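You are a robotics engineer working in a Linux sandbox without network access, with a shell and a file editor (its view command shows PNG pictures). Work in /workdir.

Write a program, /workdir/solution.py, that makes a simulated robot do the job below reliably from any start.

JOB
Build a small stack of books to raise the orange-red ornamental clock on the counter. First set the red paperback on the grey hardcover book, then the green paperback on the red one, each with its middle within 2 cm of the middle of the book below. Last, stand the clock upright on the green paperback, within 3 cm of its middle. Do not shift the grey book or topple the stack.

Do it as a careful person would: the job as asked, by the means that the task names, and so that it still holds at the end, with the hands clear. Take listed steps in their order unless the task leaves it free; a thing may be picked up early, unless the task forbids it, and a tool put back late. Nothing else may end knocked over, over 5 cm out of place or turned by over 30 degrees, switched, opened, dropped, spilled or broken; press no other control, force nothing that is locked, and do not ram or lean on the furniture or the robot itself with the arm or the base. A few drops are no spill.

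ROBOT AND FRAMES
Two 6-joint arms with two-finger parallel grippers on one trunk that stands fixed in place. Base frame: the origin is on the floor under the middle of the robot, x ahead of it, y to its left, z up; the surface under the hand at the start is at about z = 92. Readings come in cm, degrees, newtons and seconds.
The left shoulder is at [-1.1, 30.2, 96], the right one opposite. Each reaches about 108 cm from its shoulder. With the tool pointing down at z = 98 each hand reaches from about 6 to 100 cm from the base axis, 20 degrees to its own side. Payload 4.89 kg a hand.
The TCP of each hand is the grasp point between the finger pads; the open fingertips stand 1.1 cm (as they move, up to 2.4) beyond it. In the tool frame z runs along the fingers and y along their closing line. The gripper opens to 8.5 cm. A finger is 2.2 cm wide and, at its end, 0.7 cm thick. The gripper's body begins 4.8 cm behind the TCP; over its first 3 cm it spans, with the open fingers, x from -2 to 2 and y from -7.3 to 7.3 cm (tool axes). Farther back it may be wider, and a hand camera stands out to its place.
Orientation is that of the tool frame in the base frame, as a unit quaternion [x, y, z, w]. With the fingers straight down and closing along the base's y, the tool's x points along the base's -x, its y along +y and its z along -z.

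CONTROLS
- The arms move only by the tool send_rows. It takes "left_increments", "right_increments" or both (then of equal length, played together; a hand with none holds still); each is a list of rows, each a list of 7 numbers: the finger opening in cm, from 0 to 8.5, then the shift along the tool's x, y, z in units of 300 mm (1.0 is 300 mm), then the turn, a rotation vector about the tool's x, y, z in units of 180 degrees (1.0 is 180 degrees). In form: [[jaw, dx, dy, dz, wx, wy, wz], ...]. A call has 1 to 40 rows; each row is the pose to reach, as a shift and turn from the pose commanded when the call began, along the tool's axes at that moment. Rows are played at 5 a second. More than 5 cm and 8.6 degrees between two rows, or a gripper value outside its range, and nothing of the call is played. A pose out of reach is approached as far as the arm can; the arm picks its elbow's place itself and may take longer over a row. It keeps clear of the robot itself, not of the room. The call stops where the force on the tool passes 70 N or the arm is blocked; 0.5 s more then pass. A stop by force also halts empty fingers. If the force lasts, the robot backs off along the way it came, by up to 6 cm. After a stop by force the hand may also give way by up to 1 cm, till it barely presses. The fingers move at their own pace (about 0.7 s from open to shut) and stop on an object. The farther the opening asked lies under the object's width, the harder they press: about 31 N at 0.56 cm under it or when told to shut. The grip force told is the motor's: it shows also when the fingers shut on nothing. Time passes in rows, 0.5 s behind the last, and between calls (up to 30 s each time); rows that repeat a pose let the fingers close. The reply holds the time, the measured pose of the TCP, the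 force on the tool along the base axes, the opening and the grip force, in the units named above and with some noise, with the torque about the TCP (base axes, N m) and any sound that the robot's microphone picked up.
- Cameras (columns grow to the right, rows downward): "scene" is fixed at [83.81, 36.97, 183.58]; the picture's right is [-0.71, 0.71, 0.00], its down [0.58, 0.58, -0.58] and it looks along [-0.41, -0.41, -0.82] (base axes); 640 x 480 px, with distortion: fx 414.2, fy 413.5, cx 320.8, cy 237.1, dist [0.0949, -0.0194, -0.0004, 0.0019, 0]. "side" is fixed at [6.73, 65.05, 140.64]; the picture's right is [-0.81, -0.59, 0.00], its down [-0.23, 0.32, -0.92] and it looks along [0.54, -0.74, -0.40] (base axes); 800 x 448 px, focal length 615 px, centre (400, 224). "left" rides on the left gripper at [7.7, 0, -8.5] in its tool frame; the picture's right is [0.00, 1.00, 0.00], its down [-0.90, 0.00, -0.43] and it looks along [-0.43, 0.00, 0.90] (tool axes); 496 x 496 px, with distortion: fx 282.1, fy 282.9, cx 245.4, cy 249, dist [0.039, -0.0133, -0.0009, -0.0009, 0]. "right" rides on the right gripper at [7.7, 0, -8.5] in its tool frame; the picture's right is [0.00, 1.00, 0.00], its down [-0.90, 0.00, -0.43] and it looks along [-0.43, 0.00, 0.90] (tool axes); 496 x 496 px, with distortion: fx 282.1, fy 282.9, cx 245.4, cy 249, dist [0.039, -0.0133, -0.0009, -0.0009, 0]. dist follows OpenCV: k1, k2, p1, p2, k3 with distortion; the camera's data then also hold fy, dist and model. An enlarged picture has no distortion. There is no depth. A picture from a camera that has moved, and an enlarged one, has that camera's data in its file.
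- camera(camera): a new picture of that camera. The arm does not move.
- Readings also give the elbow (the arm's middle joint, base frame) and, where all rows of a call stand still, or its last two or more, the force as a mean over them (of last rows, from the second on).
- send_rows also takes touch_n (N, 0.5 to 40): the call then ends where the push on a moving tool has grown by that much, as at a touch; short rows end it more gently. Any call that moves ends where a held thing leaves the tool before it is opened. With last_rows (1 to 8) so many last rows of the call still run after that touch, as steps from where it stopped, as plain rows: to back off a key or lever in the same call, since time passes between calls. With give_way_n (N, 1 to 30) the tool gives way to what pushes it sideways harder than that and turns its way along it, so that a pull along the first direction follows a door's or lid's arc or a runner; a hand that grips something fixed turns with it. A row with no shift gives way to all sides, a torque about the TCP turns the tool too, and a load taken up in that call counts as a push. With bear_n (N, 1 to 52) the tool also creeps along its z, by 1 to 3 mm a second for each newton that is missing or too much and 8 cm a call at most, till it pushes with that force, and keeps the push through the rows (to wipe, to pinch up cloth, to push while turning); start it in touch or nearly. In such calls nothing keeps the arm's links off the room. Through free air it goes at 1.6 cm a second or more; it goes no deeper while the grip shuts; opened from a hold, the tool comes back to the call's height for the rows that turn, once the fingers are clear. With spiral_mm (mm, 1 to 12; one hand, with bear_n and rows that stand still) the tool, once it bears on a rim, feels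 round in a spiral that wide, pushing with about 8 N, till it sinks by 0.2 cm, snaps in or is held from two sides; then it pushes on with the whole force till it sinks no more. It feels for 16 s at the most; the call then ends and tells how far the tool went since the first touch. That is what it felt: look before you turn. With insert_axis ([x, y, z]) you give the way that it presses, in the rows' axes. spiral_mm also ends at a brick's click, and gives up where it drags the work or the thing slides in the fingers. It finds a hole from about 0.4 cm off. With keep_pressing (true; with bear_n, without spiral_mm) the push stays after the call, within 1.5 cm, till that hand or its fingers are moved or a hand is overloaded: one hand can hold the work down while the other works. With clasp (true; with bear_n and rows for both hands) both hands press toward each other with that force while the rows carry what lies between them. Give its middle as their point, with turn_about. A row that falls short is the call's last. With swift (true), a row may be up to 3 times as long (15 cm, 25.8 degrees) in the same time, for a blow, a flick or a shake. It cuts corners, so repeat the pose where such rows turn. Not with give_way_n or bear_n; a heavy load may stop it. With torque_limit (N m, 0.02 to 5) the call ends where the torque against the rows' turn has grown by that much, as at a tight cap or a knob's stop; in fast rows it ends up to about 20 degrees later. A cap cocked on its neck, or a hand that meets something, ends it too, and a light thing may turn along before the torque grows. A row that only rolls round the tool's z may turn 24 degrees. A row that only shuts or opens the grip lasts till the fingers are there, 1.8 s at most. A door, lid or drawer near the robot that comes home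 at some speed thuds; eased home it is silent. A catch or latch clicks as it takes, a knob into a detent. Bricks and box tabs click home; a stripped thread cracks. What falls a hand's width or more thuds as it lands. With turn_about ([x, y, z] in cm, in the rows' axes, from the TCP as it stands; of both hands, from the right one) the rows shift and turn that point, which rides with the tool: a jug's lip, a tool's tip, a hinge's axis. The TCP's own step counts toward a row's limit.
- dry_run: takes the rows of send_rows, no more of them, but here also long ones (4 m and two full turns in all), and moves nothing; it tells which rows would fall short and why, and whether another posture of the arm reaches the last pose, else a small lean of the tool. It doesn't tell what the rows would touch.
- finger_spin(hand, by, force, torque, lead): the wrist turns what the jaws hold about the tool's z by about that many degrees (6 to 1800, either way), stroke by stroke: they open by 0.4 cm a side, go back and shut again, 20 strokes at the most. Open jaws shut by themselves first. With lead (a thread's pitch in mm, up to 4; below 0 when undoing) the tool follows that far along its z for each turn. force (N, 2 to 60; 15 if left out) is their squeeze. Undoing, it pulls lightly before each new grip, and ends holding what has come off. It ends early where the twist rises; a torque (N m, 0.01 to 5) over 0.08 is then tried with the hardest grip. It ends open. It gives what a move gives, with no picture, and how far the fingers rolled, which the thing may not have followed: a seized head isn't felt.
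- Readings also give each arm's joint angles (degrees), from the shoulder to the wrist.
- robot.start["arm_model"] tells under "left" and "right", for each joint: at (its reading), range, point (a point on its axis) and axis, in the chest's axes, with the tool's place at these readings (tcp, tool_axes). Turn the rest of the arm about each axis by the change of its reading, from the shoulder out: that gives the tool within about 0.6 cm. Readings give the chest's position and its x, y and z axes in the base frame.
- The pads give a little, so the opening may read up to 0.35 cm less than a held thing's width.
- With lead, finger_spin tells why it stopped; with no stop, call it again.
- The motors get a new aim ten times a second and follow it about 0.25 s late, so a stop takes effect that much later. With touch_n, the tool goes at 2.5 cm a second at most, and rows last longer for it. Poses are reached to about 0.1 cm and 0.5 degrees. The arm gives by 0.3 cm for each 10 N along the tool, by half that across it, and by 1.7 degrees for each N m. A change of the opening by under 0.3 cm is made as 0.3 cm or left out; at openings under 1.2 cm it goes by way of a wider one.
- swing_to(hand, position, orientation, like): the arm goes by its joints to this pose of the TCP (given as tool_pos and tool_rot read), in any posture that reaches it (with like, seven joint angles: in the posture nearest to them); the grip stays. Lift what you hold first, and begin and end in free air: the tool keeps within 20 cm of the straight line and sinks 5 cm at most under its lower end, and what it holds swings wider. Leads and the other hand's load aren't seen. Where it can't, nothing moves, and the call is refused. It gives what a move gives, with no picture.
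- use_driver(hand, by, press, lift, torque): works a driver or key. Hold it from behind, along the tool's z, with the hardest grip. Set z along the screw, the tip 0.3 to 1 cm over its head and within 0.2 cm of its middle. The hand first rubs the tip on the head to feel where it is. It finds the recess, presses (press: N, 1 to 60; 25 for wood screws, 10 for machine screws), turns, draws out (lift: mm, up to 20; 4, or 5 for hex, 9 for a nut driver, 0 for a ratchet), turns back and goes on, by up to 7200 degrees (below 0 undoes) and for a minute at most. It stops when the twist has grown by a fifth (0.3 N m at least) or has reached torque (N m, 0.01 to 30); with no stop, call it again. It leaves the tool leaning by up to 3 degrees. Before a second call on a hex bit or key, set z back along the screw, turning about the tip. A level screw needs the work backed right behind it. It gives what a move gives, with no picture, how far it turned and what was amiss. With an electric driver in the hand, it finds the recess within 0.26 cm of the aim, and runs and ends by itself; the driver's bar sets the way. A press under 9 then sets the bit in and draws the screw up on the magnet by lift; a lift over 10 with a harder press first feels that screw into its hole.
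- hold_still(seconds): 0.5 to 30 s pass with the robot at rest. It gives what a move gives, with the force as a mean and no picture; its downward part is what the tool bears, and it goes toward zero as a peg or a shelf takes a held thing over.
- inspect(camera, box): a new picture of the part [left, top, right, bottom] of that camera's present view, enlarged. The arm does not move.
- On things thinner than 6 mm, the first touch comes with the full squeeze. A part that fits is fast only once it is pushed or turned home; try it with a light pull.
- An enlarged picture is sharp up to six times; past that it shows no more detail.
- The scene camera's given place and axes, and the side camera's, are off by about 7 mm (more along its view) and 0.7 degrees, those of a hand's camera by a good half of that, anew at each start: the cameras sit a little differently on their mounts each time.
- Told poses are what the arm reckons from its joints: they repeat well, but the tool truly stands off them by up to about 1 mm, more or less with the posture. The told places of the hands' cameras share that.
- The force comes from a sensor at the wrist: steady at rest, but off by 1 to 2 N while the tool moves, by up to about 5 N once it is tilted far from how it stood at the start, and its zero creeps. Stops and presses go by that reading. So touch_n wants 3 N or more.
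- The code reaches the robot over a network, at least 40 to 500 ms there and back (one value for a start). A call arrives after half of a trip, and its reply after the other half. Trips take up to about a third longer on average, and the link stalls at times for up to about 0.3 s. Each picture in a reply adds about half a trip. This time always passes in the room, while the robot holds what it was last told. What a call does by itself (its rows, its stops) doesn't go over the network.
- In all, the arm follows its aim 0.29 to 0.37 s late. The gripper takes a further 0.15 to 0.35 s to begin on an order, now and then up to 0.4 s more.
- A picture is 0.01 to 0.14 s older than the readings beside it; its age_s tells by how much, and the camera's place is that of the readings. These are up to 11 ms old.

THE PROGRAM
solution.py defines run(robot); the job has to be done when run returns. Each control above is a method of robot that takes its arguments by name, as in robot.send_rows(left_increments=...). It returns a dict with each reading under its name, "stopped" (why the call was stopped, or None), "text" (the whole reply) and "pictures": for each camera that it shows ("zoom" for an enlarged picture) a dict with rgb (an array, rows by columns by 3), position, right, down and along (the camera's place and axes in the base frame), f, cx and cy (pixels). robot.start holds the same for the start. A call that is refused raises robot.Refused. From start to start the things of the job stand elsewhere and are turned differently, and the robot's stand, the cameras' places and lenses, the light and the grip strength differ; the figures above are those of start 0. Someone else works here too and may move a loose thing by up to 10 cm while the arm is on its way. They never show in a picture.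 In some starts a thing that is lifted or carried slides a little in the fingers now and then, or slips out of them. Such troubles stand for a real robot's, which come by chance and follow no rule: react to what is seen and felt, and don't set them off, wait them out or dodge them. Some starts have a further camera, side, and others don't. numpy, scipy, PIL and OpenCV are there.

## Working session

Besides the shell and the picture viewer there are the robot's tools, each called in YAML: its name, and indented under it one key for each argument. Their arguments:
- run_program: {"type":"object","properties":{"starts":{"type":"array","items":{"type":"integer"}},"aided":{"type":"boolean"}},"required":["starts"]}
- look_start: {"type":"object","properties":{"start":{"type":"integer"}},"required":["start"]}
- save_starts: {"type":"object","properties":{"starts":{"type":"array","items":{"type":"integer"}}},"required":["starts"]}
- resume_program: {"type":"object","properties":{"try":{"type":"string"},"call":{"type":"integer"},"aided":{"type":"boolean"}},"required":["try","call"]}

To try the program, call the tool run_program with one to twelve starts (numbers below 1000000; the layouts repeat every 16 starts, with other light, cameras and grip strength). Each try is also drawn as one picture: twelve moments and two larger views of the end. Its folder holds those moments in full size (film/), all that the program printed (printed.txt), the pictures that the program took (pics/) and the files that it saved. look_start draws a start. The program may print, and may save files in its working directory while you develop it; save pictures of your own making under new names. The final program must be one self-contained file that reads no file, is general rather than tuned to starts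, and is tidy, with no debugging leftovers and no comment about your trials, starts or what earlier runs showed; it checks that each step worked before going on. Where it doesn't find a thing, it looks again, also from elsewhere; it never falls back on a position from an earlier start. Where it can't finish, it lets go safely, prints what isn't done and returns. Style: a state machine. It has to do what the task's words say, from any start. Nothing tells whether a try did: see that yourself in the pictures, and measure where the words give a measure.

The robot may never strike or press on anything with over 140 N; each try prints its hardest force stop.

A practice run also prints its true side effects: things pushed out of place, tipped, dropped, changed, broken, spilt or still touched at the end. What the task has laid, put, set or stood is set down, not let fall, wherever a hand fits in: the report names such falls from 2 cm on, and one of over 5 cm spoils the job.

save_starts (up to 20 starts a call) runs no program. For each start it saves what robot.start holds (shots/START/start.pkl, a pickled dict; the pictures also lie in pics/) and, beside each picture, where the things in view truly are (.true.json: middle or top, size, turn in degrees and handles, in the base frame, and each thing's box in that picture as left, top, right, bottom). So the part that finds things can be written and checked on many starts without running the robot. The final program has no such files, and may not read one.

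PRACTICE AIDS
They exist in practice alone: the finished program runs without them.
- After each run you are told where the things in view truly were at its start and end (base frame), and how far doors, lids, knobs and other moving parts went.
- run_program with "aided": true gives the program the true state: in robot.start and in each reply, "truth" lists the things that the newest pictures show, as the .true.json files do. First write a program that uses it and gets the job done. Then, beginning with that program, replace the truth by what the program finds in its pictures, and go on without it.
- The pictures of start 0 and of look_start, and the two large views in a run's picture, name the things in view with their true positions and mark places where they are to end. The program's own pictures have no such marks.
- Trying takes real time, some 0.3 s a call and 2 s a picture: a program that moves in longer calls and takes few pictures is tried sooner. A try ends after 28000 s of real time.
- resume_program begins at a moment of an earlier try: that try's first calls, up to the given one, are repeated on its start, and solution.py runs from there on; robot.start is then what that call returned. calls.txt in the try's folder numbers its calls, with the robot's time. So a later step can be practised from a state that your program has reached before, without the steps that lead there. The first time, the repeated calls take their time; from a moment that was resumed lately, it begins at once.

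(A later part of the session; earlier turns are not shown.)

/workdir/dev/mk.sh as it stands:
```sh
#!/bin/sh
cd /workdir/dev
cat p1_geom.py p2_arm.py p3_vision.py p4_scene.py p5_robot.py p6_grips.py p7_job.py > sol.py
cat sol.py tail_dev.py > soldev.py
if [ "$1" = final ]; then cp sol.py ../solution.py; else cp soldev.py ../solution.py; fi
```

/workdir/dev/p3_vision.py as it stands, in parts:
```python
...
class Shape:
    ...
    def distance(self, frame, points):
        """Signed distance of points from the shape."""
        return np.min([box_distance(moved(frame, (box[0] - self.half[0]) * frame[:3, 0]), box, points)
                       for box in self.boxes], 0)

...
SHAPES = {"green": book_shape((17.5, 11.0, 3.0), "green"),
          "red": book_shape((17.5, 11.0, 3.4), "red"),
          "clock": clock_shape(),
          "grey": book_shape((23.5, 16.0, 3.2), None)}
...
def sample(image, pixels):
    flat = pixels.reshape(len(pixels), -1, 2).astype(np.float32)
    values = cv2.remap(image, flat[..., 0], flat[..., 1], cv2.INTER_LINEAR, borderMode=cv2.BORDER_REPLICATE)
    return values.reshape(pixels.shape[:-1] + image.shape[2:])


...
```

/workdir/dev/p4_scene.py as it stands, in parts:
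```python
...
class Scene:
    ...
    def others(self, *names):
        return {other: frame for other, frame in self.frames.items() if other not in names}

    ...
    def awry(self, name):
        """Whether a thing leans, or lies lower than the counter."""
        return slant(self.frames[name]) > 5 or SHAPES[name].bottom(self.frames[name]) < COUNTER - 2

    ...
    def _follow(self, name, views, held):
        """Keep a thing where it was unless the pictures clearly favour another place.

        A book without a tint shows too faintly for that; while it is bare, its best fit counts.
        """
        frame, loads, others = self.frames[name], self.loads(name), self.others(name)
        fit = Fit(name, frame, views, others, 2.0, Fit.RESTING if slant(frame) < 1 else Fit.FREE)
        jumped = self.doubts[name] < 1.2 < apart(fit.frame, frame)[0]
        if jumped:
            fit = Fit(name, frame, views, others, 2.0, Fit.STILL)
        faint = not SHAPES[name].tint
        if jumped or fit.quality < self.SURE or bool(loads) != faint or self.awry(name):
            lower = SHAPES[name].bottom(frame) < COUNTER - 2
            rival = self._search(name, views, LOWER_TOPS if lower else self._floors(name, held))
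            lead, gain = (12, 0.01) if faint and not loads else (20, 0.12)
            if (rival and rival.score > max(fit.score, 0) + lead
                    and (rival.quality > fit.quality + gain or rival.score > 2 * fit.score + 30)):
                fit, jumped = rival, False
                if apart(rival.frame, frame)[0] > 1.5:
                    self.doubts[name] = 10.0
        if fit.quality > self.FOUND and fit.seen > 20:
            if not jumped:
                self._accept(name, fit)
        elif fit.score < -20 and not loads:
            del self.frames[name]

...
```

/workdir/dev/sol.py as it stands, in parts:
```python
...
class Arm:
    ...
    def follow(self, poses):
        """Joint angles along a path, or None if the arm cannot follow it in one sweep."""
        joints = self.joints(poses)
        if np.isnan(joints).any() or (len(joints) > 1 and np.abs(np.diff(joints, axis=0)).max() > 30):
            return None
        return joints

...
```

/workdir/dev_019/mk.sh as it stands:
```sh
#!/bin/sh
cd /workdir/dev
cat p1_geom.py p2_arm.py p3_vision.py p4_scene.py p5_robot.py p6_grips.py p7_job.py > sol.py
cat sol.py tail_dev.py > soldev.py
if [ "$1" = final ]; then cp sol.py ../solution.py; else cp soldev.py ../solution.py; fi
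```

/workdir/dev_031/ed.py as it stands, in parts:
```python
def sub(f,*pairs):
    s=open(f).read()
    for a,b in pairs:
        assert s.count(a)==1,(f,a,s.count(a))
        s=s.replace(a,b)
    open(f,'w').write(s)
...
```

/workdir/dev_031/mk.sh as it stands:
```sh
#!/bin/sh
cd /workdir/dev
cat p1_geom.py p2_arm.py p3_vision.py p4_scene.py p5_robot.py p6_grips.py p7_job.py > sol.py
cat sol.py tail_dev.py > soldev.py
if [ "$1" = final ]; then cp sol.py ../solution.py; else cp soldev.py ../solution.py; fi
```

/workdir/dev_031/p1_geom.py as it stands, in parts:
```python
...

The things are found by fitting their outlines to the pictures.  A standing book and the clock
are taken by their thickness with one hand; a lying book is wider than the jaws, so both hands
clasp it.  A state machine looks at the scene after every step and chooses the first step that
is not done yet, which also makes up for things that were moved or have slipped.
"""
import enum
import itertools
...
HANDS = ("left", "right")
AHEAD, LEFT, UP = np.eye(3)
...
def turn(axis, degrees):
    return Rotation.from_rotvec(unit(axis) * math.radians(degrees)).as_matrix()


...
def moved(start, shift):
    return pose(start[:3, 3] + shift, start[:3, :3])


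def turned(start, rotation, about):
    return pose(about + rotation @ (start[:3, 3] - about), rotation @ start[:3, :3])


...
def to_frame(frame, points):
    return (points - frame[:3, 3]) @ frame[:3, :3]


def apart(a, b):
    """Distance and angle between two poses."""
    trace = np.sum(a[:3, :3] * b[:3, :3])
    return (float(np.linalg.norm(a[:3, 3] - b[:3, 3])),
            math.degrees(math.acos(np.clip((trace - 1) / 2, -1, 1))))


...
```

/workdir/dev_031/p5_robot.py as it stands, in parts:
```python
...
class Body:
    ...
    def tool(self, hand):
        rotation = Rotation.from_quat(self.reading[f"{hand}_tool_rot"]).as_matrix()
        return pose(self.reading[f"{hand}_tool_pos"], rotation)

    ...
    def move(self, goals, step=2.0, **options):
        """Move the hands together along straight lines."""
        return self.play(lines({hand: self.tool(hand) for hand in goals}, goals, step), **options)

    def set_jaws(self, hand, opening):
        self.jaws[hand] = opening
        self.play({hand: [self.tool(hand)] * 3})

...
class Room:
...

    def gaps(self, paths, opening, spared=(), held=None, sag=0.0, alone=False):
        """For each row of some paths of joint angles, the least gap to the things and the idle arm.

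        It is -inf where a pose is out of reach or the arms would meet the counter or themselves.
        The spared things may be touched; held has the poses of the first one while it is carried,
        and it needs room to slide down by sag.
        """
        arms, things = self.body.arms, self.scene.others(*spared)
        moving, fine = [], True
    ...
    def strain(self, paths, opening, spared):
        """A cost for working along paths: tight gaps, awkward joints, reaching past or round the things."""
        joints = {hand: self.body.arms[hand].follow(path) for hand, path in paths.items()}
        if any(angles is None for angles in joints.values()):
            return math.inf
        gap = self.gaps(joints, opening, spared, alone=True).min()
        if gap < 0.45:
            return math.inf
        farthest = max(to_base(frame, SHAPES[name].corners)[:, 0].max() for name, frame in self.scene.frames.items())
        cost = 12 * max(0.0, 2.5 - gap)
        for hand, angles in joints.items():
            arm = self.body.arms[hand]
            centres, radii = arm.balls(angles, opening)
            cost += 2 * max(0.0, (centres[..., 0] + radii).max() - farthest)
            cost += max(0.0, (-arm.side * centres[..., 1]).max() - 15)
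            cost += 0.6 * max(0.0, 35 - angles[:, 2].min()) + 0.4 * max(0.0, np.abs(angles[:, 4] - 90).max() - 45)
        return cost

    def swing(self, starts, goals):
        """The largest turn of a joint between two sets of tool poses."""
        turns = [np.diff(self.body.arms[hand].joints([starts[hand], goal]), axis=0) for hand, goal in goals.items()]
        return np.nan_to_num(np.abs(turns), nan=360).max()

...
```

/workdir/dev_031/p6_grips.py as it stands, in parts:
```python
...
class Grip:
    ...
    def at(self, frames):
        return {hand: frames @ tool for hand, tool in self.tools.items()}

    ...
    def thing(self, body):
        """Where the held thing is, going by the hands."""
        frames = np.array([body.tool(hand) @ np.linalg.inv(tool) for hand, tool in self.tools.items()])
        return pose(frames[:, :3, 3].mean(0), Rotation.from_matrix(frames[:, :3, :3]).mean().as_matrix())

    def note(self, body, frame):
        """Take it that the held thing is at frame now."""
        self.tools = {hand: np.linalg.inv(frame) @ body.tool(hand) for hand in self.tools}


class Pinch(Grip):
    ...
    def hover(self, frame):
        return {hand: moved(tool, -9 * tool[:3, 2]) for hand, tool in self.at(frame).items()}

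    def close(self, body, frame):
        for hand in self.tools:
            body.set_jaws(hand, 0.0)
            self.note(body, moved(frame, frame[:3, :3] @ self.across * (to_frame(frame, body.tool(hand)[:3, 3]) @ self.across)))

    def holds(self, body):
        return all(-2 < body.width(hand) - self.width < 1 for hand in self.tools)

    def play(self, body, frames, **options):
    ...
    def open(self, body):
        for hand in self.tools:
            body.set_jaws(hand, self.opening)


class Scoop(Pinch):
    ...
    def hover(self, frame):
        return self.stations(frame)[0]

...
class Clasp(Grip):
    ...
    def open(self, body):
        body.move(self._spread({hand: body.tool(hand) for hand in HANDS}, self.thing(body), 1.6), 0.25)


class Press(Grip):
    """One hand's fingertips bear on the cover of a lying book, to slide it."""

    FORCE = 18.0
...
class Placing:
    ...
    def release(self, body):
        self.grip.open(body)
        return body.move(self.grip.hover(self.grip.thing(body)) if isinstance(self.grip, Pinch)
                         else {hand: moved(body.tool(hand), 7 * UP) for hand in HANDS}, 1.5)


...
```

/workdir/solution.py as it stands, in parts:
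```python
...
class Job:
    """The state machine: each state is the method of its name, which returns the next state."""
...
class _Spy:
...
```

```bash
cd /workdir/dev; cat p7*.py; cat tail_dev.py
```

```text
# ----------------------------------------------------------------------------------------- job

STEPS = (("red", "grey", 2.0), ("green", "red", 2.0), ("clock", "green", 3.0))
TITLES = {"red": "the red paperback", "green": "the green paperback",
          "grey": "the grey hardcover", "clock": "the clock"}
MOST_TRIES = 6


class State(enum.Enum):
    LOOK = enum.auto()
    FIND = enum.auto()
    CHOOSE = enum.auto()
    EXAMINE = enum.auto()
    APPROACH = enum.auto()
    SLIDE = enum.auto()
    GRASP = enum.auto()
    CARRY = enum.auto()
    SET_DOWN = enum.auto()
    RELEASE = enum.auto()
    RECOVER = enum.auto()
    SURVEY = enum.auto()
    FINISH = enum.auto()


class Job:
    """The state machine: each state is the method of its name, which returns the next state."""

    def __init__(self, robot):
        self.body, self.scene = Body(robot), Scene()
        self.room = Room(self.body, self.scene)
        self.first_seen = {}
        self.tries = dict.fromkeys(SHAPES, 0)
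        self.setbacks = self.looks = 0
        self.lookouts = self._lookouts()
        self.step = self.name = self.below = self.grip = self.way_up = self.slide_goal = None
        self.course, self.holding = {}, False

    def run(self):
        self._see(self.body.views(self.body.reading["pictures"]))
        state = State.SURVEY
        while state:
            try:
                state = getattr(self, state.name.lower())()
            except (Setback, self.body.robot.Refused) as trouble:
                print(f"{state.name}: {trouble}")
                self.setbacks += 1
                state = State.RECOVER if self.setbacks < 12 else State.FINISH

    # States

    def look(self):
        self._see(self.body.look())
        return State.CHOOSE

    def find(self):
        """Take a hand's camera to the next place from which a missing thing may show."""
        for hand, target, offset in self.lookouts:
            if self._watch(hand, target, offset):
                return State.LOOK
        print("not found: " + ", ".join(TITLES[name] for name in self.scene.missing()))
        return State.FINISH

    def choose(self):
        """Plan the first step that is not done, after clearing away what lies on its things."""
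        if self.scene.missing():
            return State.FIND
        self.lookouts = self._lookouts()
        step = self._open_step()
        if not step:
            return State.FINISH
        name, below = step
        loads = [load for load in self.scene.loads(below) + self.scene.loads(name) if load != name]
        if loads:
            name, below = max(loads, key=lambda load: self.scene.frames[load][2, 3]), None
        if self.tries[name] >= MOST_TRIES:
            return State.FINISH
        self.step, self.name, self.below = step, name, below
        if self.scene.awry(name) and self.looks < 2:
            return State.EXAMINE
        if not (self._plan_carry() or self._plan_slide()):
            self.tries[name] += 2
            raise Setback(f"no grip on {TITLES[name]} is in reach and clear")
        return State.APPROACH

    def examine(self):
        """Look at a thing that lies awry from close by, each time from another side."""
        target = self.scene.frames[self.name][:3, 3]
        hand = "left" if target[1] > 0 else "right"
        self.looks += 1
        toward = turn(UP, 35 * (-1) ** self.looks) @ unit(level(self.body.arms[hand].base - target))
        any(self._watch(hand, target, far * toward + 36 * UP) for far in (16, 24, 32))
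        return State.LOOK

    def approach(self):
        """Hover over the thing and see that all is still as it was planned for."""
        planned = self.scene.frames[self.name]
        for hand in HANDS:
            if hand not in self.grip.tools:
                self._watch_stack(hand, self.course)
        self._travel(self.grip.hover(planned), self.grip.opening)
        self._see(self.body.look())
        self.looks += 1
        if not self.scene.missing() and near(planned, self.scene.frames[self.name]) and self._open_step() == self.step:
            return State.SLIDE if isinstance(self.grip, Press) else State.GRASP
        if self.looks > 6:
            raise Setback(f"{TITLES[self.name]} shows in a new place each time")
        return State.CHOOSE

    def slide(self):
        """Slide a book over the counter to where the hands can take it."""
        self._reach_in()
        start = self.scene.frames[self.name]
        self.scene.put(self.name, self.slide_goal)
        if not self.grip.slide(self.body, line([start, self.slide_goal], 0.5, 2)):
            raise Setback(f"sliding {TITLES[self.name]} was stopped")
        return State.SURVEY

    def grasp(self):
        self._reach_in()
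        frame = self.scene.frames[self.name]
        self.holding = True
        self.grip.close(self.body, frame)
        if not self.grip.holds(self.body):
            raise Setback(f"the grip missed {TITLES[self.name]}")
        self.scene.put(self.name, self.grip.thing(self.body))
        return State.CARRY

    def carry(self):
        """Take the thing a stretch nearer to its goal, then see how it sits in the grip."""
        path = self.room.carrying_way(self.name, self.grip, self.scene.frames[self.name], self._placing().above())
        if path is None:
            raise Setback(f"there is no clear way for {TITLES[self.name]}")
        self._take_along(path if len(path) < 24 else path[:len(path) // 2 + 2])
        self._see_held()
        if self.below and self._open_step() not in (self.step, None):
            self.below = None
            if not self._plan_placing([(0.0, self.grip)]):
                raise Setback(f"{TITLES[self.name]} cannot be taken back")
        return State.SET_DOWN if near(self.scene.frames[self.name], self._placing().above()) else State.CARRY

    def set_down(self):
        """Lower the thing until it touches, and see that it is in its place before letting go."""
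        placing, height = self._placing(), self.grip.SAG + 1.2
        self._take_along([self.scene.frames[self.name], moved(placing.above(), -0.5 * UP),
                          moved(placing.landing, height * UP)])
        if not self._lower(height + 1.6):
            raise Setback(f"{TITLES[self.name]} did not touch down where it should")
        self._see_held()
        placed = near(self.scene.frames[self.name], self._placing().landing)
        return State.RELEASE if placed or not self.grip.holds(self.body) else State.CARRY

    def release(self):
        placing = self._placing()
        self.holding, self.looks = False, 0
        rest = self.scene.frames[self.name] @ np.linalg.inv(placing.landing) @ placing.goal
        self.scene.put(self.name, squared(self.name, rest, self._support()[1]))
        if placing.release(self.body):
            raise Setback(f"a hand was stopped while it let go of {TITLES[self.name]}")
        return State.SURVEY

    def recover(self):
        """Let go of what is still held, and see how things stand before the arms move away."""
        self.looks = 0
        self._let_go()
        self._see(self.body.look())
        return State.SURVEY

    def survey(self):
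        """Draw the hands back to where their cameras see the stack from both sides."""
        self._lift_hands()
        for hand in HANDS + HANDS[:1]:
            self._watch_stack(hand)
        return State.LOOK

    def finish(self):
        """Leave the hands empty and clear, and tell what is not done."""
        try:
            self._let_go()
        except self.body.robot.Refused as refusal:
            print(f"the hands could not withdraw: {refusal}")
        for name, below, allowed in STEPS:
            offset = self.scene.offset(name, below)
            if offset <= allowed:
                print(f"done: {TITLES[name]} is on {TITLES[below]}, {offset:.1f} cm from its middle")
            else:
                print(f"not done: {TITLES[name]} is not on the middle of {TITLES[below]}")

    # Looking

    def _see(self, views):
        held = self.name if self.holding else None
        if held:
            self.scene.check_held(held, self.grip.thing(self.body), self.grip, views)
            self.grip.note(self.body, self.scene.frames[held])
        self.scene.update(views, held)
        for name, frame in self.scene.frames.items():
            self.first_seen.setdefault(name, frame)

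    def _see_held(self):
        self._see(self.body.look())
        self.looks += 1
        if self.looks > 12 or (self.below and self.below not in self.scene.frames):
            raise Setback(f"the place for {TITLES[self.name]} does not show steadily")

    def _lookouts(self):
        for name, hand in itertools.product(self.scene.missing(), HANDS):
            if name in self.scene.last:
                yield hand, self.scene.last[name][:3, 3], np.array([-12, 20 * self.body.arms[hand].side, 35])
        for ahead, aside in ((55, 10), (55, 45), (55, 85), (75, 15), (45, 110)):
            for hand, side in (("right", -1), ("left", 1)):
                yield hand, np.array([ahead, side * aside, COUNTER]), np.array([-20, side * (30 - aside) / 3, 42])

    def _watch(self, hand, target, offset, course=None):
        """Point a hand's camera at a target; tells whether it got there."""
        goal = self.room.lookout(hand, target, offset, course or {})
        if goal is not None and near(self.body.tool(hand), goal):
            return True
        way = None if goal is None else self.room.free_way(hand, goal, OPEN)
        if way is None:
            return False
        self.body.jaws[hand] = OPEN
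        if self.body.play({hand: way}):
            raise Setback(f"the {hand} hand was stopped on its way")
        return True

    def _watch_stack(self, hand, course=None):
        if "grey" in self.scene.frames:
            target = self.scene.frames["grey"][:3, 3] + 6 * UP
            side = self.body.arms[hand].side
            any(self._watch(hand, target, np.array([-4, side * aside, high]), course)
                for aside, high in ((30, 24), (28, 34), (44, 32), (60, 36)))

    # Planning

    def _open_step(self):
        """The first step that is not done; the thing that was handled last has to be well within its bounds."""
        for name, below, allowed in STEPS:
            fresh = name == self.name and self.tries[name] < MOST_TRIES - 2
            if self.scene.offset(name, below) > allowed * (0.65 if fresh else 0.85):
                return name, below
        return None

    def _support(self):
        """The pose and the height of what the thing is to be set on: a book, or the counter where it first was."""
        if not self.below:
            return pose(self.first_seen[self.name][:3, 3], np.eye(3)), COUNTER
        under = self.scene.frames[self.below]
        return under, SHAPES[self.below].top(under)

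    def _placing(self, grip=None, way_up=None):
        goal = goal_pose(self.name, *self._support(), *(way_up or self.way_up))
        return placing(self.name, grip or self.grip, goal)

    def _usable(self, grips, frame):
        """The grips that the hands can get into with the thing at frame, with their costs, cheapest first."""
        usable = []
        for grip in grips:
            stations = grip.stations(frame) + [grip.at(grip.taken(frame))]
            hover, paths = stations[0], [lines(a, b, 2.5) for a, b in zip(stations, stations[1:])]
            path = {hand: np.concatenate([[hover[hand]]] + [part[hand] for part in paths]) for hand in hover}
            cost = grip.cost + self.room.strain(path, grip.opening, [self.name])
            if cost < math.inf:
                usable.append((cost + 0.03 * self.room.swing({hand: self.body.tool(hand) for hand in hover}, hover), grip))
        return sorted(usable, key=lambda option: option[0])

    def _plan_carry(self):
        frame = self.scene.frames[self.name]
        grips = [grip for kind in (pinches, clasps, scoops) for grip in kind(self.name, frame)]
        return self._plan_placing(self._usable(grips, frame)[:16])

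    def _plan_placing(self, grips):
        """Choose the grip and the way up at the goal that suit the arms best; tells whether there are any."""
        name, frame = self.name, self.scene.frames[self.name]
        spins, flips = ((0, 24, -24, 47, -47), (1,)) if name == "clock" else ((0, 30, -30, 90), (1, -1))
        length = self._support()[0][:3, 0]
        options = []
        for (cost, grip), way_up in itertools.product(grips, itertools.product((length, -length), spins, flips)):
            placing, start = self._placing(grip, way_up), grip.taken(frame)
            options.append((cost + (name != "clock") * 120 * abs(sin(way_up[1]))
                            + 0.15 * apart(start, placing.landing)[1]
                            + 0.1 * self.room.swing(grip.at(start), grip.at(placing.landing))
                            + self.room.strain(placing.tool_paths(), placing.opening, [name, self.below]),
                            grip, way_up))
        for cost, grip, way_up in sorted(options, key=lambda option: option[0])[:15]:
            placing = self._placing(grip, way_up)
            way = self.room.carrying_way(name, grip, grip.taken(frame), placing.above(), alone=True)
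            if cost < math.inf and way is not None:
                self.grip, self.way_up = grip, way_up
                self.course = {hand: np.concatenate([[grip.hover(frame)[hand]], grip.at(way)[hand], tools])[::2]
                               for hand, tools in placing.tool_paths().items()}
                return True
        return False

    def _plan_slide(self):
        """Choose a slide toward the place where a book first was, after which it can be clasped."""
        name, frame = self.name, self.scene.frames[self.name]
        if name == "clock" or not lies_flat(frame) or SHAPES[name].bottom(frame) > COUNTER + 1:
            return False
        home = level(self.first_seen[name][:3, 3] - frame[:3, 3])
        shifts = [home] + [turn(UP, heading) @ AHEAD * far for far in (5, 9, 13) for heading in range(0, 360, 30)]
        length = self.scene.frames["grey"][:3, 0]
        askew = math.degrees(math.atan(np.cross(frame[:3, 0], length)[2] / (frame[:3, 0] @ length or 1e-9)))
        for shift in sorted(shifts, key=lambda shift: np.linalg.norm(shift - home))[:20]:
            for spin in (askew, 0):
                goal = moved(turned(frame, turn(UP, spin), frame[:3, 3]), shift)
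                poses = self.room.sliding_way(name, goal)
                if poses is None or apart(frame, goal)[0] < 2 or not self._usable(clasps(name, goal), goal):
                    continue
                for _, grip in self._usable(presses(name, frame), frame):
                    if self.room.strain(grip.at(poses), OPEN, [name]) < math.inf:
                        self.grip, self.slide_goal, self.course = grip, goal, grip.at(poses[::4])
                        return True
        return False

    # Moving

    def _travel(self, goals, opening):
        """Bring empty hands to their goals one after the other, in an order that is clear."""
        goals = dict(goals)
        while goals:
            ways = ((hand, self.room.free_way(hand, goal, opening)) for hand, goal in goals.items())
            hand, way = next(((hand, way) for hand, way in ways if way is not None), (None, None))
            if hand is None:
                raise Setback("there is no clear way for the hands")
            self.body.jaws[hand] = opening
            if self.body.play({hand: way}) or self.body.shortfall({hand: goals.pop(hand)}) > 1.5:
                raise Setback(f"the {hand} hand did not get to its place")

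    def _reach_in(self):
        """Go from hovering down to the thing, feeling for anything in the way."""
        frame = self.scene.frames[self.name]
        self.tries[self.name] += 1
        self.looks = 0
        hover, *stations = self.grip.stations(frame)
        self.body.move(hover)
        for station in stations:
            self.body.move(station, 0.5, touch_n=5)
            if self.body.shortfall(station) > 0.8:
                raise Setback(f"the fingers met something on their way to {TITLES[self.name]}")

    def _take_along(self, waypoints):
        path = line(waypoints, self.grip.STEP, self.grip.SWING)
        for first in range(0, len(path), self.grip.ROWS):
            stopped = self.grip.play(self.body, path[first:first + self.grip.ROWS])
            self.scene.put(self.name, self.grip.thing(self.body))
            if not self.grip.holds(self.body):
                raise Setback(f"{TITLES[self.name]} left the grip")
            if stopped:
                raise Setback(f"carrying {TITLES[self.name]} was stopped: {stopped}")

    def _lower(self, depth):
        """Lower the held thing by up to depth; tells whether it touched down."""
        frame = self.grip.thing(self.body)
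        stopped = self.grip.play(self.body, line([frame, moved(frame, -depth * UP)], 0.2), touch_n=4)
        self.scene.put(self.name, self.grip.thing(self.body))
        return bool(stopped)

    def _let_go(self):
        """Set down what is still held on whatever is under it, and draw the hands up."""
        if self.holding and self.grip.holds(self.body):
            self._lower(SHAPES[self.name].bottom(self.grip.thing(self.body)) - COUNTER + 1.5)
        if self.holding:
            self.holding = False
            self.grip.open(self.body)
        self._lift_hands()

    def _lift_hands(self):
        """Draw hands that are close to something up and back, as far as their reach allows."""
        for hand in HANDS:
            tool, arm = self.body.tool(hand), self.body.arms[hand]
            if self.room.gaps({hand: self.body.joints(hand)[None]}, OPEN, alone=True)[0] < 4:
                ways = (unit(UP - tool[:3, 2]), -tool[:3, 2], unit(UP + unit(level(arm.base - tool[:3, 3]))))
                goals = [moved(tool, far * way) for far in (7, 4) for way in ways]
                self.body.move({hand: next((goal for goal in goals if arm.follow(goal) is not None), goals[0])}, 1.0)


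def run(robot):
    Job(robot).run()


import time as _time
_LOG = []
def _log(*a):
    open('log.txt', 'a').write(' '.join(map(str, a)) + '\n')
_print = print
def print(*a):
    _log(*a); _print(*a)
_TRUTH = {}
def _truth(r):
    t = r.get('truth') or []
    for x in t:
        if 'size' in x:
            n = {(3.4,11):'red',(3.2,16):'grey',(3.0,11):'green',(12.6,4.8):'clock'}.get(tuple(x['size'][:2]))
            if n: _TRUTH[n] = x
class _Spy:
    def __init__(s, robot):
        s._r = robot; s.start = robot.start; s.Refused = robot.Refused; s.n = 0; _TRUTH.clear(); _truth(robot.start)
    def __getattr__(s, k):
        f = getattr(s._r, k)
        def g(**a):
            r = f(**a); s.n += 1; _truth(r)
            if k != 'camera':
                hs = [h for h in HANDS if h + '_increments' in a]
                ex = [l for l in r['text'].split('\n') if l and not l.startswith(('left_', 'right_', 'left joints', 'right joints', 't:', 'chest', 'stopped'))]
                _log(f"  #{s.n} t{r['t']} rows {len(a[hs[0] + '_increments']) if hs else ''}", *(f"{h[0]}{r[h + '_tool_pos']} F{r[h + '_force']} w{r[h + '_grip_width']}" for h in hs), (r['stopped'] or '')[:110], ex or '')
            return r
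        return g
_FITS = {}
_fit0 = Fit.__init__
def _fit(s, name, *a, **k):
    _fit0(s, name, *a, **k); _FITS[id(s.frame)] = s
Fit.__init__ = _fit
_acc0 = Scene._accept
_ACC = {}
def _acc(s, name, fit):
    _ACC[name] = fit; _acc0(s, name, fit)
Scene._accept = _acc
_see0 = Job._see
def _see(s, views):
    import pickle, copy
    s._k = getattr(s, '_k', -1) + 1
    pickle.dump(dict(frames=dict(s.scene.frames), doubts=dict(s.scene.doubts), held=s.name if s.holding else None, truth=dict(_TRUTH),
        grip=s.grip and (type(s.grip).__name__, dict(s.grip.tools), s.grip.across), thing=s.grip.thing(s.body) if s.holding else None,
        balls=[np.concatenate(p) for p in zip(*map(s.body.balls, HANDS))]), open(f'see{s._k}.pkl', 'wb'))
    t0 = _time.process_time(); _FITS.clear(); _ACC.clear(); _see0(s, views); out = []
    for n in SHAPES:
        F = s.scene.frames.get(n)
        if F is None: out.append(f'{n} MISSING best {max([f.quality for f in _FITS.values() if f.shape is SHAPES[n]], default=0):.2f}'); continue
        f = _ACC.get(n) or _FITS.get(id(F)); q = f'q{f.quality:.2f}/{f.seen:.0f} d{f.doubt:.2f}' if f else 'kept(%s)' % ','.join(f'{f.quality:.2f}/{f.seen:.0f}' for f in _FITS.values() if f.shape is SHAPES[n])
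        e = ' e(%.1f %.1f %.1f)' % tuple(F[:3, 3] - _TRUTH[n]['centre']) if n in _TRUTH else ''
        out.append('%s (%.1f %.1f %.1f) s%.0f %s%s' % (n, *F[:3, 3], slant(F), q, e))
    _log(f'  see{s._k} #{s.body.robot.n} {_time.process_time() - t0:.1f}s', ' | '.join(out))
    if s.holding: _log('     in hand', *(np.round(t[:3, 3], 1) for t in s.grip.tools.values()), *(np.round(t[:3, 2], 2) for t in s.grip.tools.values()))
Job._see = _see
def _wrap(n):
    f = getattr(Job, n)
    def g(s):
        t0 = _time.process_time(); _log(n.upper(), s.name); r = f(s)
        if n == 'choose' and r == State.APPROACH:
            _log('   plan %.1fs' % (_time.process_time() - t0), s.name, s.below, type(s.grip).__name__, list(s.grip.tools), 'cost', s.grip.cost, s.way_up and s.way_up[1:], *(np.round(t[:3, 2], 2) for t in s.grip.at(s.scene.frames[s.name]).values()))
        return r
    setattr(Job, n, g)
for _s in State: _wrap(_s.name.lower())
def run(robot):
    Job(_Spy(robot)).run()
```

```bash
cd /workdir/dev; awk 'length>120 {print FILENAME": "FNR": "$0}' p*.py; python3 -m pyflakes sol.py 2>&1 | head; cat ed.py; cat t_start.py; cat mock.py | head -150; for d in /workdir/shots/*; do ls $d/pics | grep -c side; done | sort | uniq -c
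```

```text
p3_vision.py: 302:                 found *= np.where(border, np.clip(2.5 * sample(view.tints[self.shape.tint], inside[:, None])[:, 0], 0, 1), 1)
p5_robot.py: 174:             if cost < best and all(self.body.arms[hand].follow(tools) is not None for hand, tools in grip.at(path).items()):
p5_robot.py: 184:         gaps = np.array([SHAPES[other].distance(frame, points).min(1) for other, frame in self.scene.others(name).items()])
p6_grips.py: 46:             self.note(body, moved(frame, frame[:3, :3] @ self.across * (to_frame(frame, body.tool(hand)[:3, 3]) @ self.across)))
p6_grips.py: 273:         self.landing, self.opening = turned(moved(goal, -self.CREEP * self.ahead), turn(self.axis, self.SLOPE), self.hinge), self.OPENING
p7_job.py: 265:                 usable.append((cost + 0.03 * self.room.swing({hand: self.body.tool(hand) for hand in hover}, hover), grip))
python3.13: No module named pyflakes
def sub(f,*pairs):
    s=open(f).read()
    for a,b in pairs:
        assert s.count(a)==1,(f,a,s.count(a))
        s=s.replace(a,b)
    open(f,'w').write(s)
def block(f,start,end,new):
    s=open(f).read(); assert s.count(start)==1,(start,s.count(start)); i=s.index(start); j=s.index(end,i+1) if end else len(s)
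    open(f,'w').write(s[:i]+new+s[j:])
from sol import *
from data import *
import sys,time
def startviews(d,drop=()):
    class R: start=d
    b=Body(R); return b.views({k:v for k,v in d['pictures'].items() if k not in drop})
if __name__=='__main__':
  drop=('side',) if 'noside' in sys.argv else ()
  acc={}; a0=Scene._accept
  def a(s,n,f): acc[n]=f; a0(s,n,f)
  Scene._accept=a
  for s in [int(x) for x in sys.argv[1:] if x.isdigit()] or ALL:
    d,th=shot(s); sc=Scene(); t=time.time(); sc.update(startviews(d,drop)); out=[]
    for n in SHAPES:
        if n not in sc.frames: out.append(n+' MISSING'); continue
        e=sc.frames[n][:3,3]-th[n]['centre']; f=acc[n]
        if np.abs(e).max()>1.0 or slant(f.frame)>1: out.append(f'{n} e{e.round(1)} s{slant(f.frame):.0f} q{f.quality:.2f}/{f.seen:.0f} d{f.doubt:.1f}')
    print(s,f'{time.time()-t:.0f}s',*out,flush=True)
import sys,time,numpy as np,math
import sol
from sol import *
from data import shot
class Mock:
    class Refused(Exception): pass
    def __init__(s,d):
        s.start=d; s.r={k:v for k,v in d.items() if k!='pictures'}; s.arms={h:Arm(h,d) for h in HANDS}; s.rows=0; s.calls=0; s.job=None
    def T(s,h): return pose(s.r[h+'_tool_pos'],Rotation.from_quat(s.r[h+'_tool_rot']).as_matrix())
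    def send_rows(s,touch_n=None,bear_n=None,**k):
        s.r=dict(s.r); s.r['stopped']=None; s.calls+=1
        for key,rows in k.items():
            h=key.split('_')[0]; T0=s.T(h); prev=np.eye(4); assert 1<=len(rows)<=40
            if touch_n==4: rows=rows[:len(rows)//2]; s.r['stopped']='touch'
            for r in rows:
                D=pose(np.array(r[1:4])*30,Rotation.from_rotvec(np.array(r[4:])*math.pi).as_matrix()); d,a=apart(prev,D); prev=D
                assert d<5 and a<8.6,(d,a)
                q=s.arms[h].joints(T0@D)[0]
                if np.isnan(q).any(): print('   !! out of comfort',h,(T0@D)[:3,3].round(1))
                else: s.r[h+'_joint angles']=list(np.insert(q,2,0))
            T=T0@D; s.r[h+'_tool_pos']=list(T[:3,3]); s.r[h+'_tool_rot']=list(Rotation.from_matrix(T[:3,:3]).as_quat())
            s.r[h+'_grip_width']=rows[-1][0] or s.job.grip.width
        s.rows+=len(rows)
        return s.r
def truth_frames(th):
    F={}
    for n,t in th.items():
        R=turn(UP,t['yaw'])
        if n=='red': R=R@axes(AHEAD,-LEFT)
        if n=='clock': R=R@axes(LEFT,AHEAD)
        if R[2,0]<-0.5: R=R@turn(UP,180)
        F[n]=pose(t['centre'],R)
    if 'red' in th and th['red']['centre'][2]<90: F['red']=pose(th['red']['centre'],turn(UP,142)@turn(LEFT,19)@turn(AHEAD,180))
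    return F
Body.look=lambda s:[]
Body.views=lambda s,p:[]
Scene.update=lambda s,v,held=None:None
Scene.check_held=lambda s,n,f,a,v:s.put(n,f)
Clasp._squeeze=lambda s,b:26
def go(s,edit=None,verbose=True):
    d,th=shot(s); m=Mock(d); j=Job(m); m.job=j; j.scene.frames=truth_frames(th)
    if edit: edit(j.scene.frames)
    p0=j._plan_carry
    def plan():
        t=time.time(); ok=p0()
        if not ok: print("  no carry plan",j.name); return ok
        print(f'  plan {time.time()-t:.1f}s',j.name,j.below,type(j.grip).__name__,list(j.grip.tools),'cost',j.grip.cost,j.way_up[1:],*(np.round(t[:3,2],2) for t in j.grip.at(j.scene.frames[j.name]).values()),'land',*(np.round(t[:3,2],2) for t in j.grip.at(j._placing().landing).values()))
        return ok
    j._plan_carry=plan
    t=time.time(); j.run(); print(s,'rows',m.rows,'calls',m.calls,f'{time.time()-t:.1f}s',flush=True)
if __name__=='__main__':
    for s in sys.argv[1:]: go(int(s))
     36 3
```

```bash
cd /workdir/dev; cp -r /workdir/dev /workdir/dev_032; python3 - <<'E'
from ed import *
sub('p1_geom.py',
('''The things are found by fitting their outlines to the pictures.  A standing book and the clock
are taken by their thickness with one hand; a lying book is wider than the jaws, so both hands
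clasp it.  A state machine looks at the scene after every step and chooses the first step that
is not done yet, which also makes up for things that were moved or have slipped.
''','''The things are found by fitting their outlines to the pictures.  A standing book and the clock
are taken by their thickness with one hand, and a leaning book is first tipped up between the
fingers.  A lying book is wider than the jaws, so both hands clasp it; where they cannot get at
it, one hand slides it first.  A state machine looks at the scene after every step and chooses
the first step that is not done yet, which also makes up for things that were moved or slipped.
'''))
sub('p3_vision.py',
('''                found *= np.where(border, np.clip(2.5 * sample(view.tints[self.shape.tint], inside[:, None])[:, 0], 0, 1), 1)
''','''                tint = sample(view.tints[self.shape.tint], inside[:, None])[:, 0]
                found *= np.where(border, np.clip(2.5 * tint, 0, 1), 1)
'''))
sub('p4_scene.py',
('''        jumped = self.doubts[name] < 1.2 < apart(fit.frame, frame)[0]
''','''        jumped = self.doubts[name] < 1.2 and apart(fit.frame, frame)[0] > 1.2
'''),
('''        faint = not SHAPES[name].tint
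        if jumped or fit.quality < self.SURE or bool(loads) != faint or self.awry(name):
''','''        faint = not SHAPES[name].tint
        misleading = not loads if faint else bool(loads)
        if jumped or misleading or fit.quality < self.SURE or self.awry(name):
'''))
sub('p5_robot.py',
('''            if cost < best and all(self.body.arms[hand].follow(tools) is not None for hand, tools in grip.at(path).items()):
                best, way = cost, path
''','''            if cost < best and self.sweeps(grip.at(path)):
                best, way = cost, path
'''),
('''    def gaps(self, paths, opening''','''    def sweeps(self, paths):
        """Like joints, but None unless each arm can follow its path in one sweep."""
        joints = {hand: self.body.arms[hand].follow(path) for hand, path in paths.items()}
        return None if any(angles is None for angles in joints.values()) else joints

    def gaps(self, paths, opening'''),
('''        joints = {hand: self.body.arms[hand].follow(path) for hand, path in paths.items()}
        if any(angles is None for angles in joints.values()):
            return math.inf
''','''        joints = self.sweeps(paths)
        if not joints:
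            return math.inf
'''),
('''        gaps = np.array([SHAPES[other].distance(frame, points).min(1) for other, frame in self.scene.others(name).items()])
''','''        gaps = np.array([SHAPES[other].distance(frame, points).min(1)
                         for other, frame in self.scene.others(name).items()])
'''))
sub('p6_grips.py',
('''            self.note(body, moved(frame, frame[:3, :3] @ self.across * (to_frame(frame, body.tool(hand)[:3, 3]) @ self.across)))
''','''            centring = to_frame(frame, body.tool(hand)[:3, 3]) @ self.across
            self.note(body, moved(frame, centring * frame[:3, :3] @ self.across))
'''),
('''        self.landing, self.opening = turned(moved(goal, -self.CREEP * self.ahead), turn(self.axis, self.SLOPE), self.hinge), self.OPENING
''','''        self.landing = turned(moved(goal, -self.CREEP * self.ahead), turn(self.axis, self.SLOPE), self.hinge)
        self.opening = self.OPENING
'''),
('''        self.grip.open(body)
        return body.move(self.grip.hover(self.grip.thing(body)) if isinstance(self.grip, Pinch)
                         else {hand: moved(body.tool(hand), 7 * UP) for hand in HANDS}, 1.5)
''','''        """Let go and draw back; gives why that stopped early, or None."""
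        self.grip.open(body)
        return body.move(self.grip.retreat(body), 1.5)
'''),
('''        for hand in self.tools:
            body.set_jaws(hand, self.opening)

''','''        for hand in self.tools:
            body.set_jaws(hand, self.opening)

    def retreat(self, body):
        return self.hover(self.thing(body))

'''),
('''self.thing(body), 1.6), 0.25)

''','''self.thing(body), 1.6), 0.25)

    def retreat(self, body):
        return {hand: moved(body.tool(hand), 7 * UP) for hand in HANDS}

'''))
sub('p7_job.py',
('''                usable.append((cost + 0.03 * self.room.swing({hand: self.body.tool(hand) for hand in hover}, hover), grip))
''','''                swing = self.room.swing({hand: self.body.tool(hand) for hand in hover}, hover)
                usable.append((cost + 0.03 * swing, grip))
'''))
E
./mk.sh; awk 'length>120 {print FILENAME": "FNR": "$0}' p*.py; (python3 mock.py 0 1 6 2>&1 | cut -c1-170) & python3 t_start.py noside 0 1 2 3 4 5 6 7 8 9 10 11 12 13 14 15; wait
```

```text
0 3s
1 2s
2 2s
3 2s
  plan 0.7s red grey Pinch ['right'] cost 0.0 (0, 1) [ 0.  0. -1.] land [ 0.82  0.   -0.57]
  plan 0.3s green red Clasp ['left', 'right'] cost 4.009137594713567 (0, 1) [-0.02 -0.5  -0.87] [ 0.01  0.34 -0.94] land [-0.   -0.5  -0.87] [ 0.    0.34 -0.94]
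  plan 0.3s clock green Pinch ['right'] cost 0.0 (47, 1) [ 0.  0. -1.] land [ 0.  0. -1.]
done: the red paperback is on the grey hardcover, 0.0 cm from its middle
done: the green paperback is on the red paperback, 0.0 cm from its middle
done: the clock is on the green paperback, 0.0 cm from its middle
0 rows 519 calls 43 2.6s
  plan 0.7s red grey Pinch ['right'] cost 0.0 (0, 1) [ 0.  0. -1.] land [ 0.82  0.   -0.57]
  plan 0.3s green red Clasp ['left', 'right'] cost 4.009137594713567 (0, 1) [-0.02 -0.5  -0.87] [ 0.01  0.34 -0.94] land [ 0.   -0.5  -0.87] [-0.    0.34 -0.94]
  plan 0.3s clock green Pinch ['right'] cost 0.0 (47, 1) [ 0.  0. -1.] land [ 0.  0. -1.]
done: the red paperback is on the grey hardcover, 0.0 cm from its middle
done: the green paperback is on the red paperback, 0.0 cm from its middle
done: the clock is on the green paperback, 0.0 cm from its middle
1 rows 534 calls 43 2.4s
  plan 2.6s red grey Scoop ['right'] cost 79.04801500414669 (0, -1) [-0.62 -0.79 -0.  ] land [ 0.   -0.82 -0.57]
  plan 0.3s green red Clasp ['left', 'right'] cost 4.009137594713567 (0, 1) [-0.02 -0.5  -0.87] [ 0.01  0.34 -0.94] land [ 0.   -0.5  -0.87] [-0.    0.34 -0.94]
  plan 0.3s clock green Pinch ['right'] cost 0.0 (47, 1) [ 0.  0. -1.] land [ 0.  0. -1.]
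done: the red paperback is on the grey hardcover, 0.0 cm from its middle
done: the green paperback is on the red paperback, 0.0 cm from its middle
done: the clock is on the green paperback, 0.0 cm from its middle
6 rows 736 calls 58 5.5s
4 6s green e[ 1.2 -0.  -0. ] s0 q0.93/159 d0.7 clock MISSING
5 2s
6 3s green e[-1.2  0.3 -1.8] s14 q0.77/165 d1.2 red e[ 3.9  1.6 -1.6] s35 q0.72/109 d5.3 clock e[-1.2 -0.2  0. ] s0 q0.79/169 d1.0
7 4s
8 2s
9 2s
10 2s clock e[-1.2 -0.3 -0. ] s0 q0.74/159 d1.2
11 4s
12 2s
13 2s
14 2s
15 2s
```

```bash
cd /workdir/dev; ./mk.sh; cat >> ../solution.py <<'E'

def run(robot):
    s = _Spy(robot)
    s.start = dict(robot.start); s.start['pictures'] = {k: v for k, v in robot.start['pictures'].items() if k != 'side'}
    Job(s).run()
E
```

```text
(no output)
```

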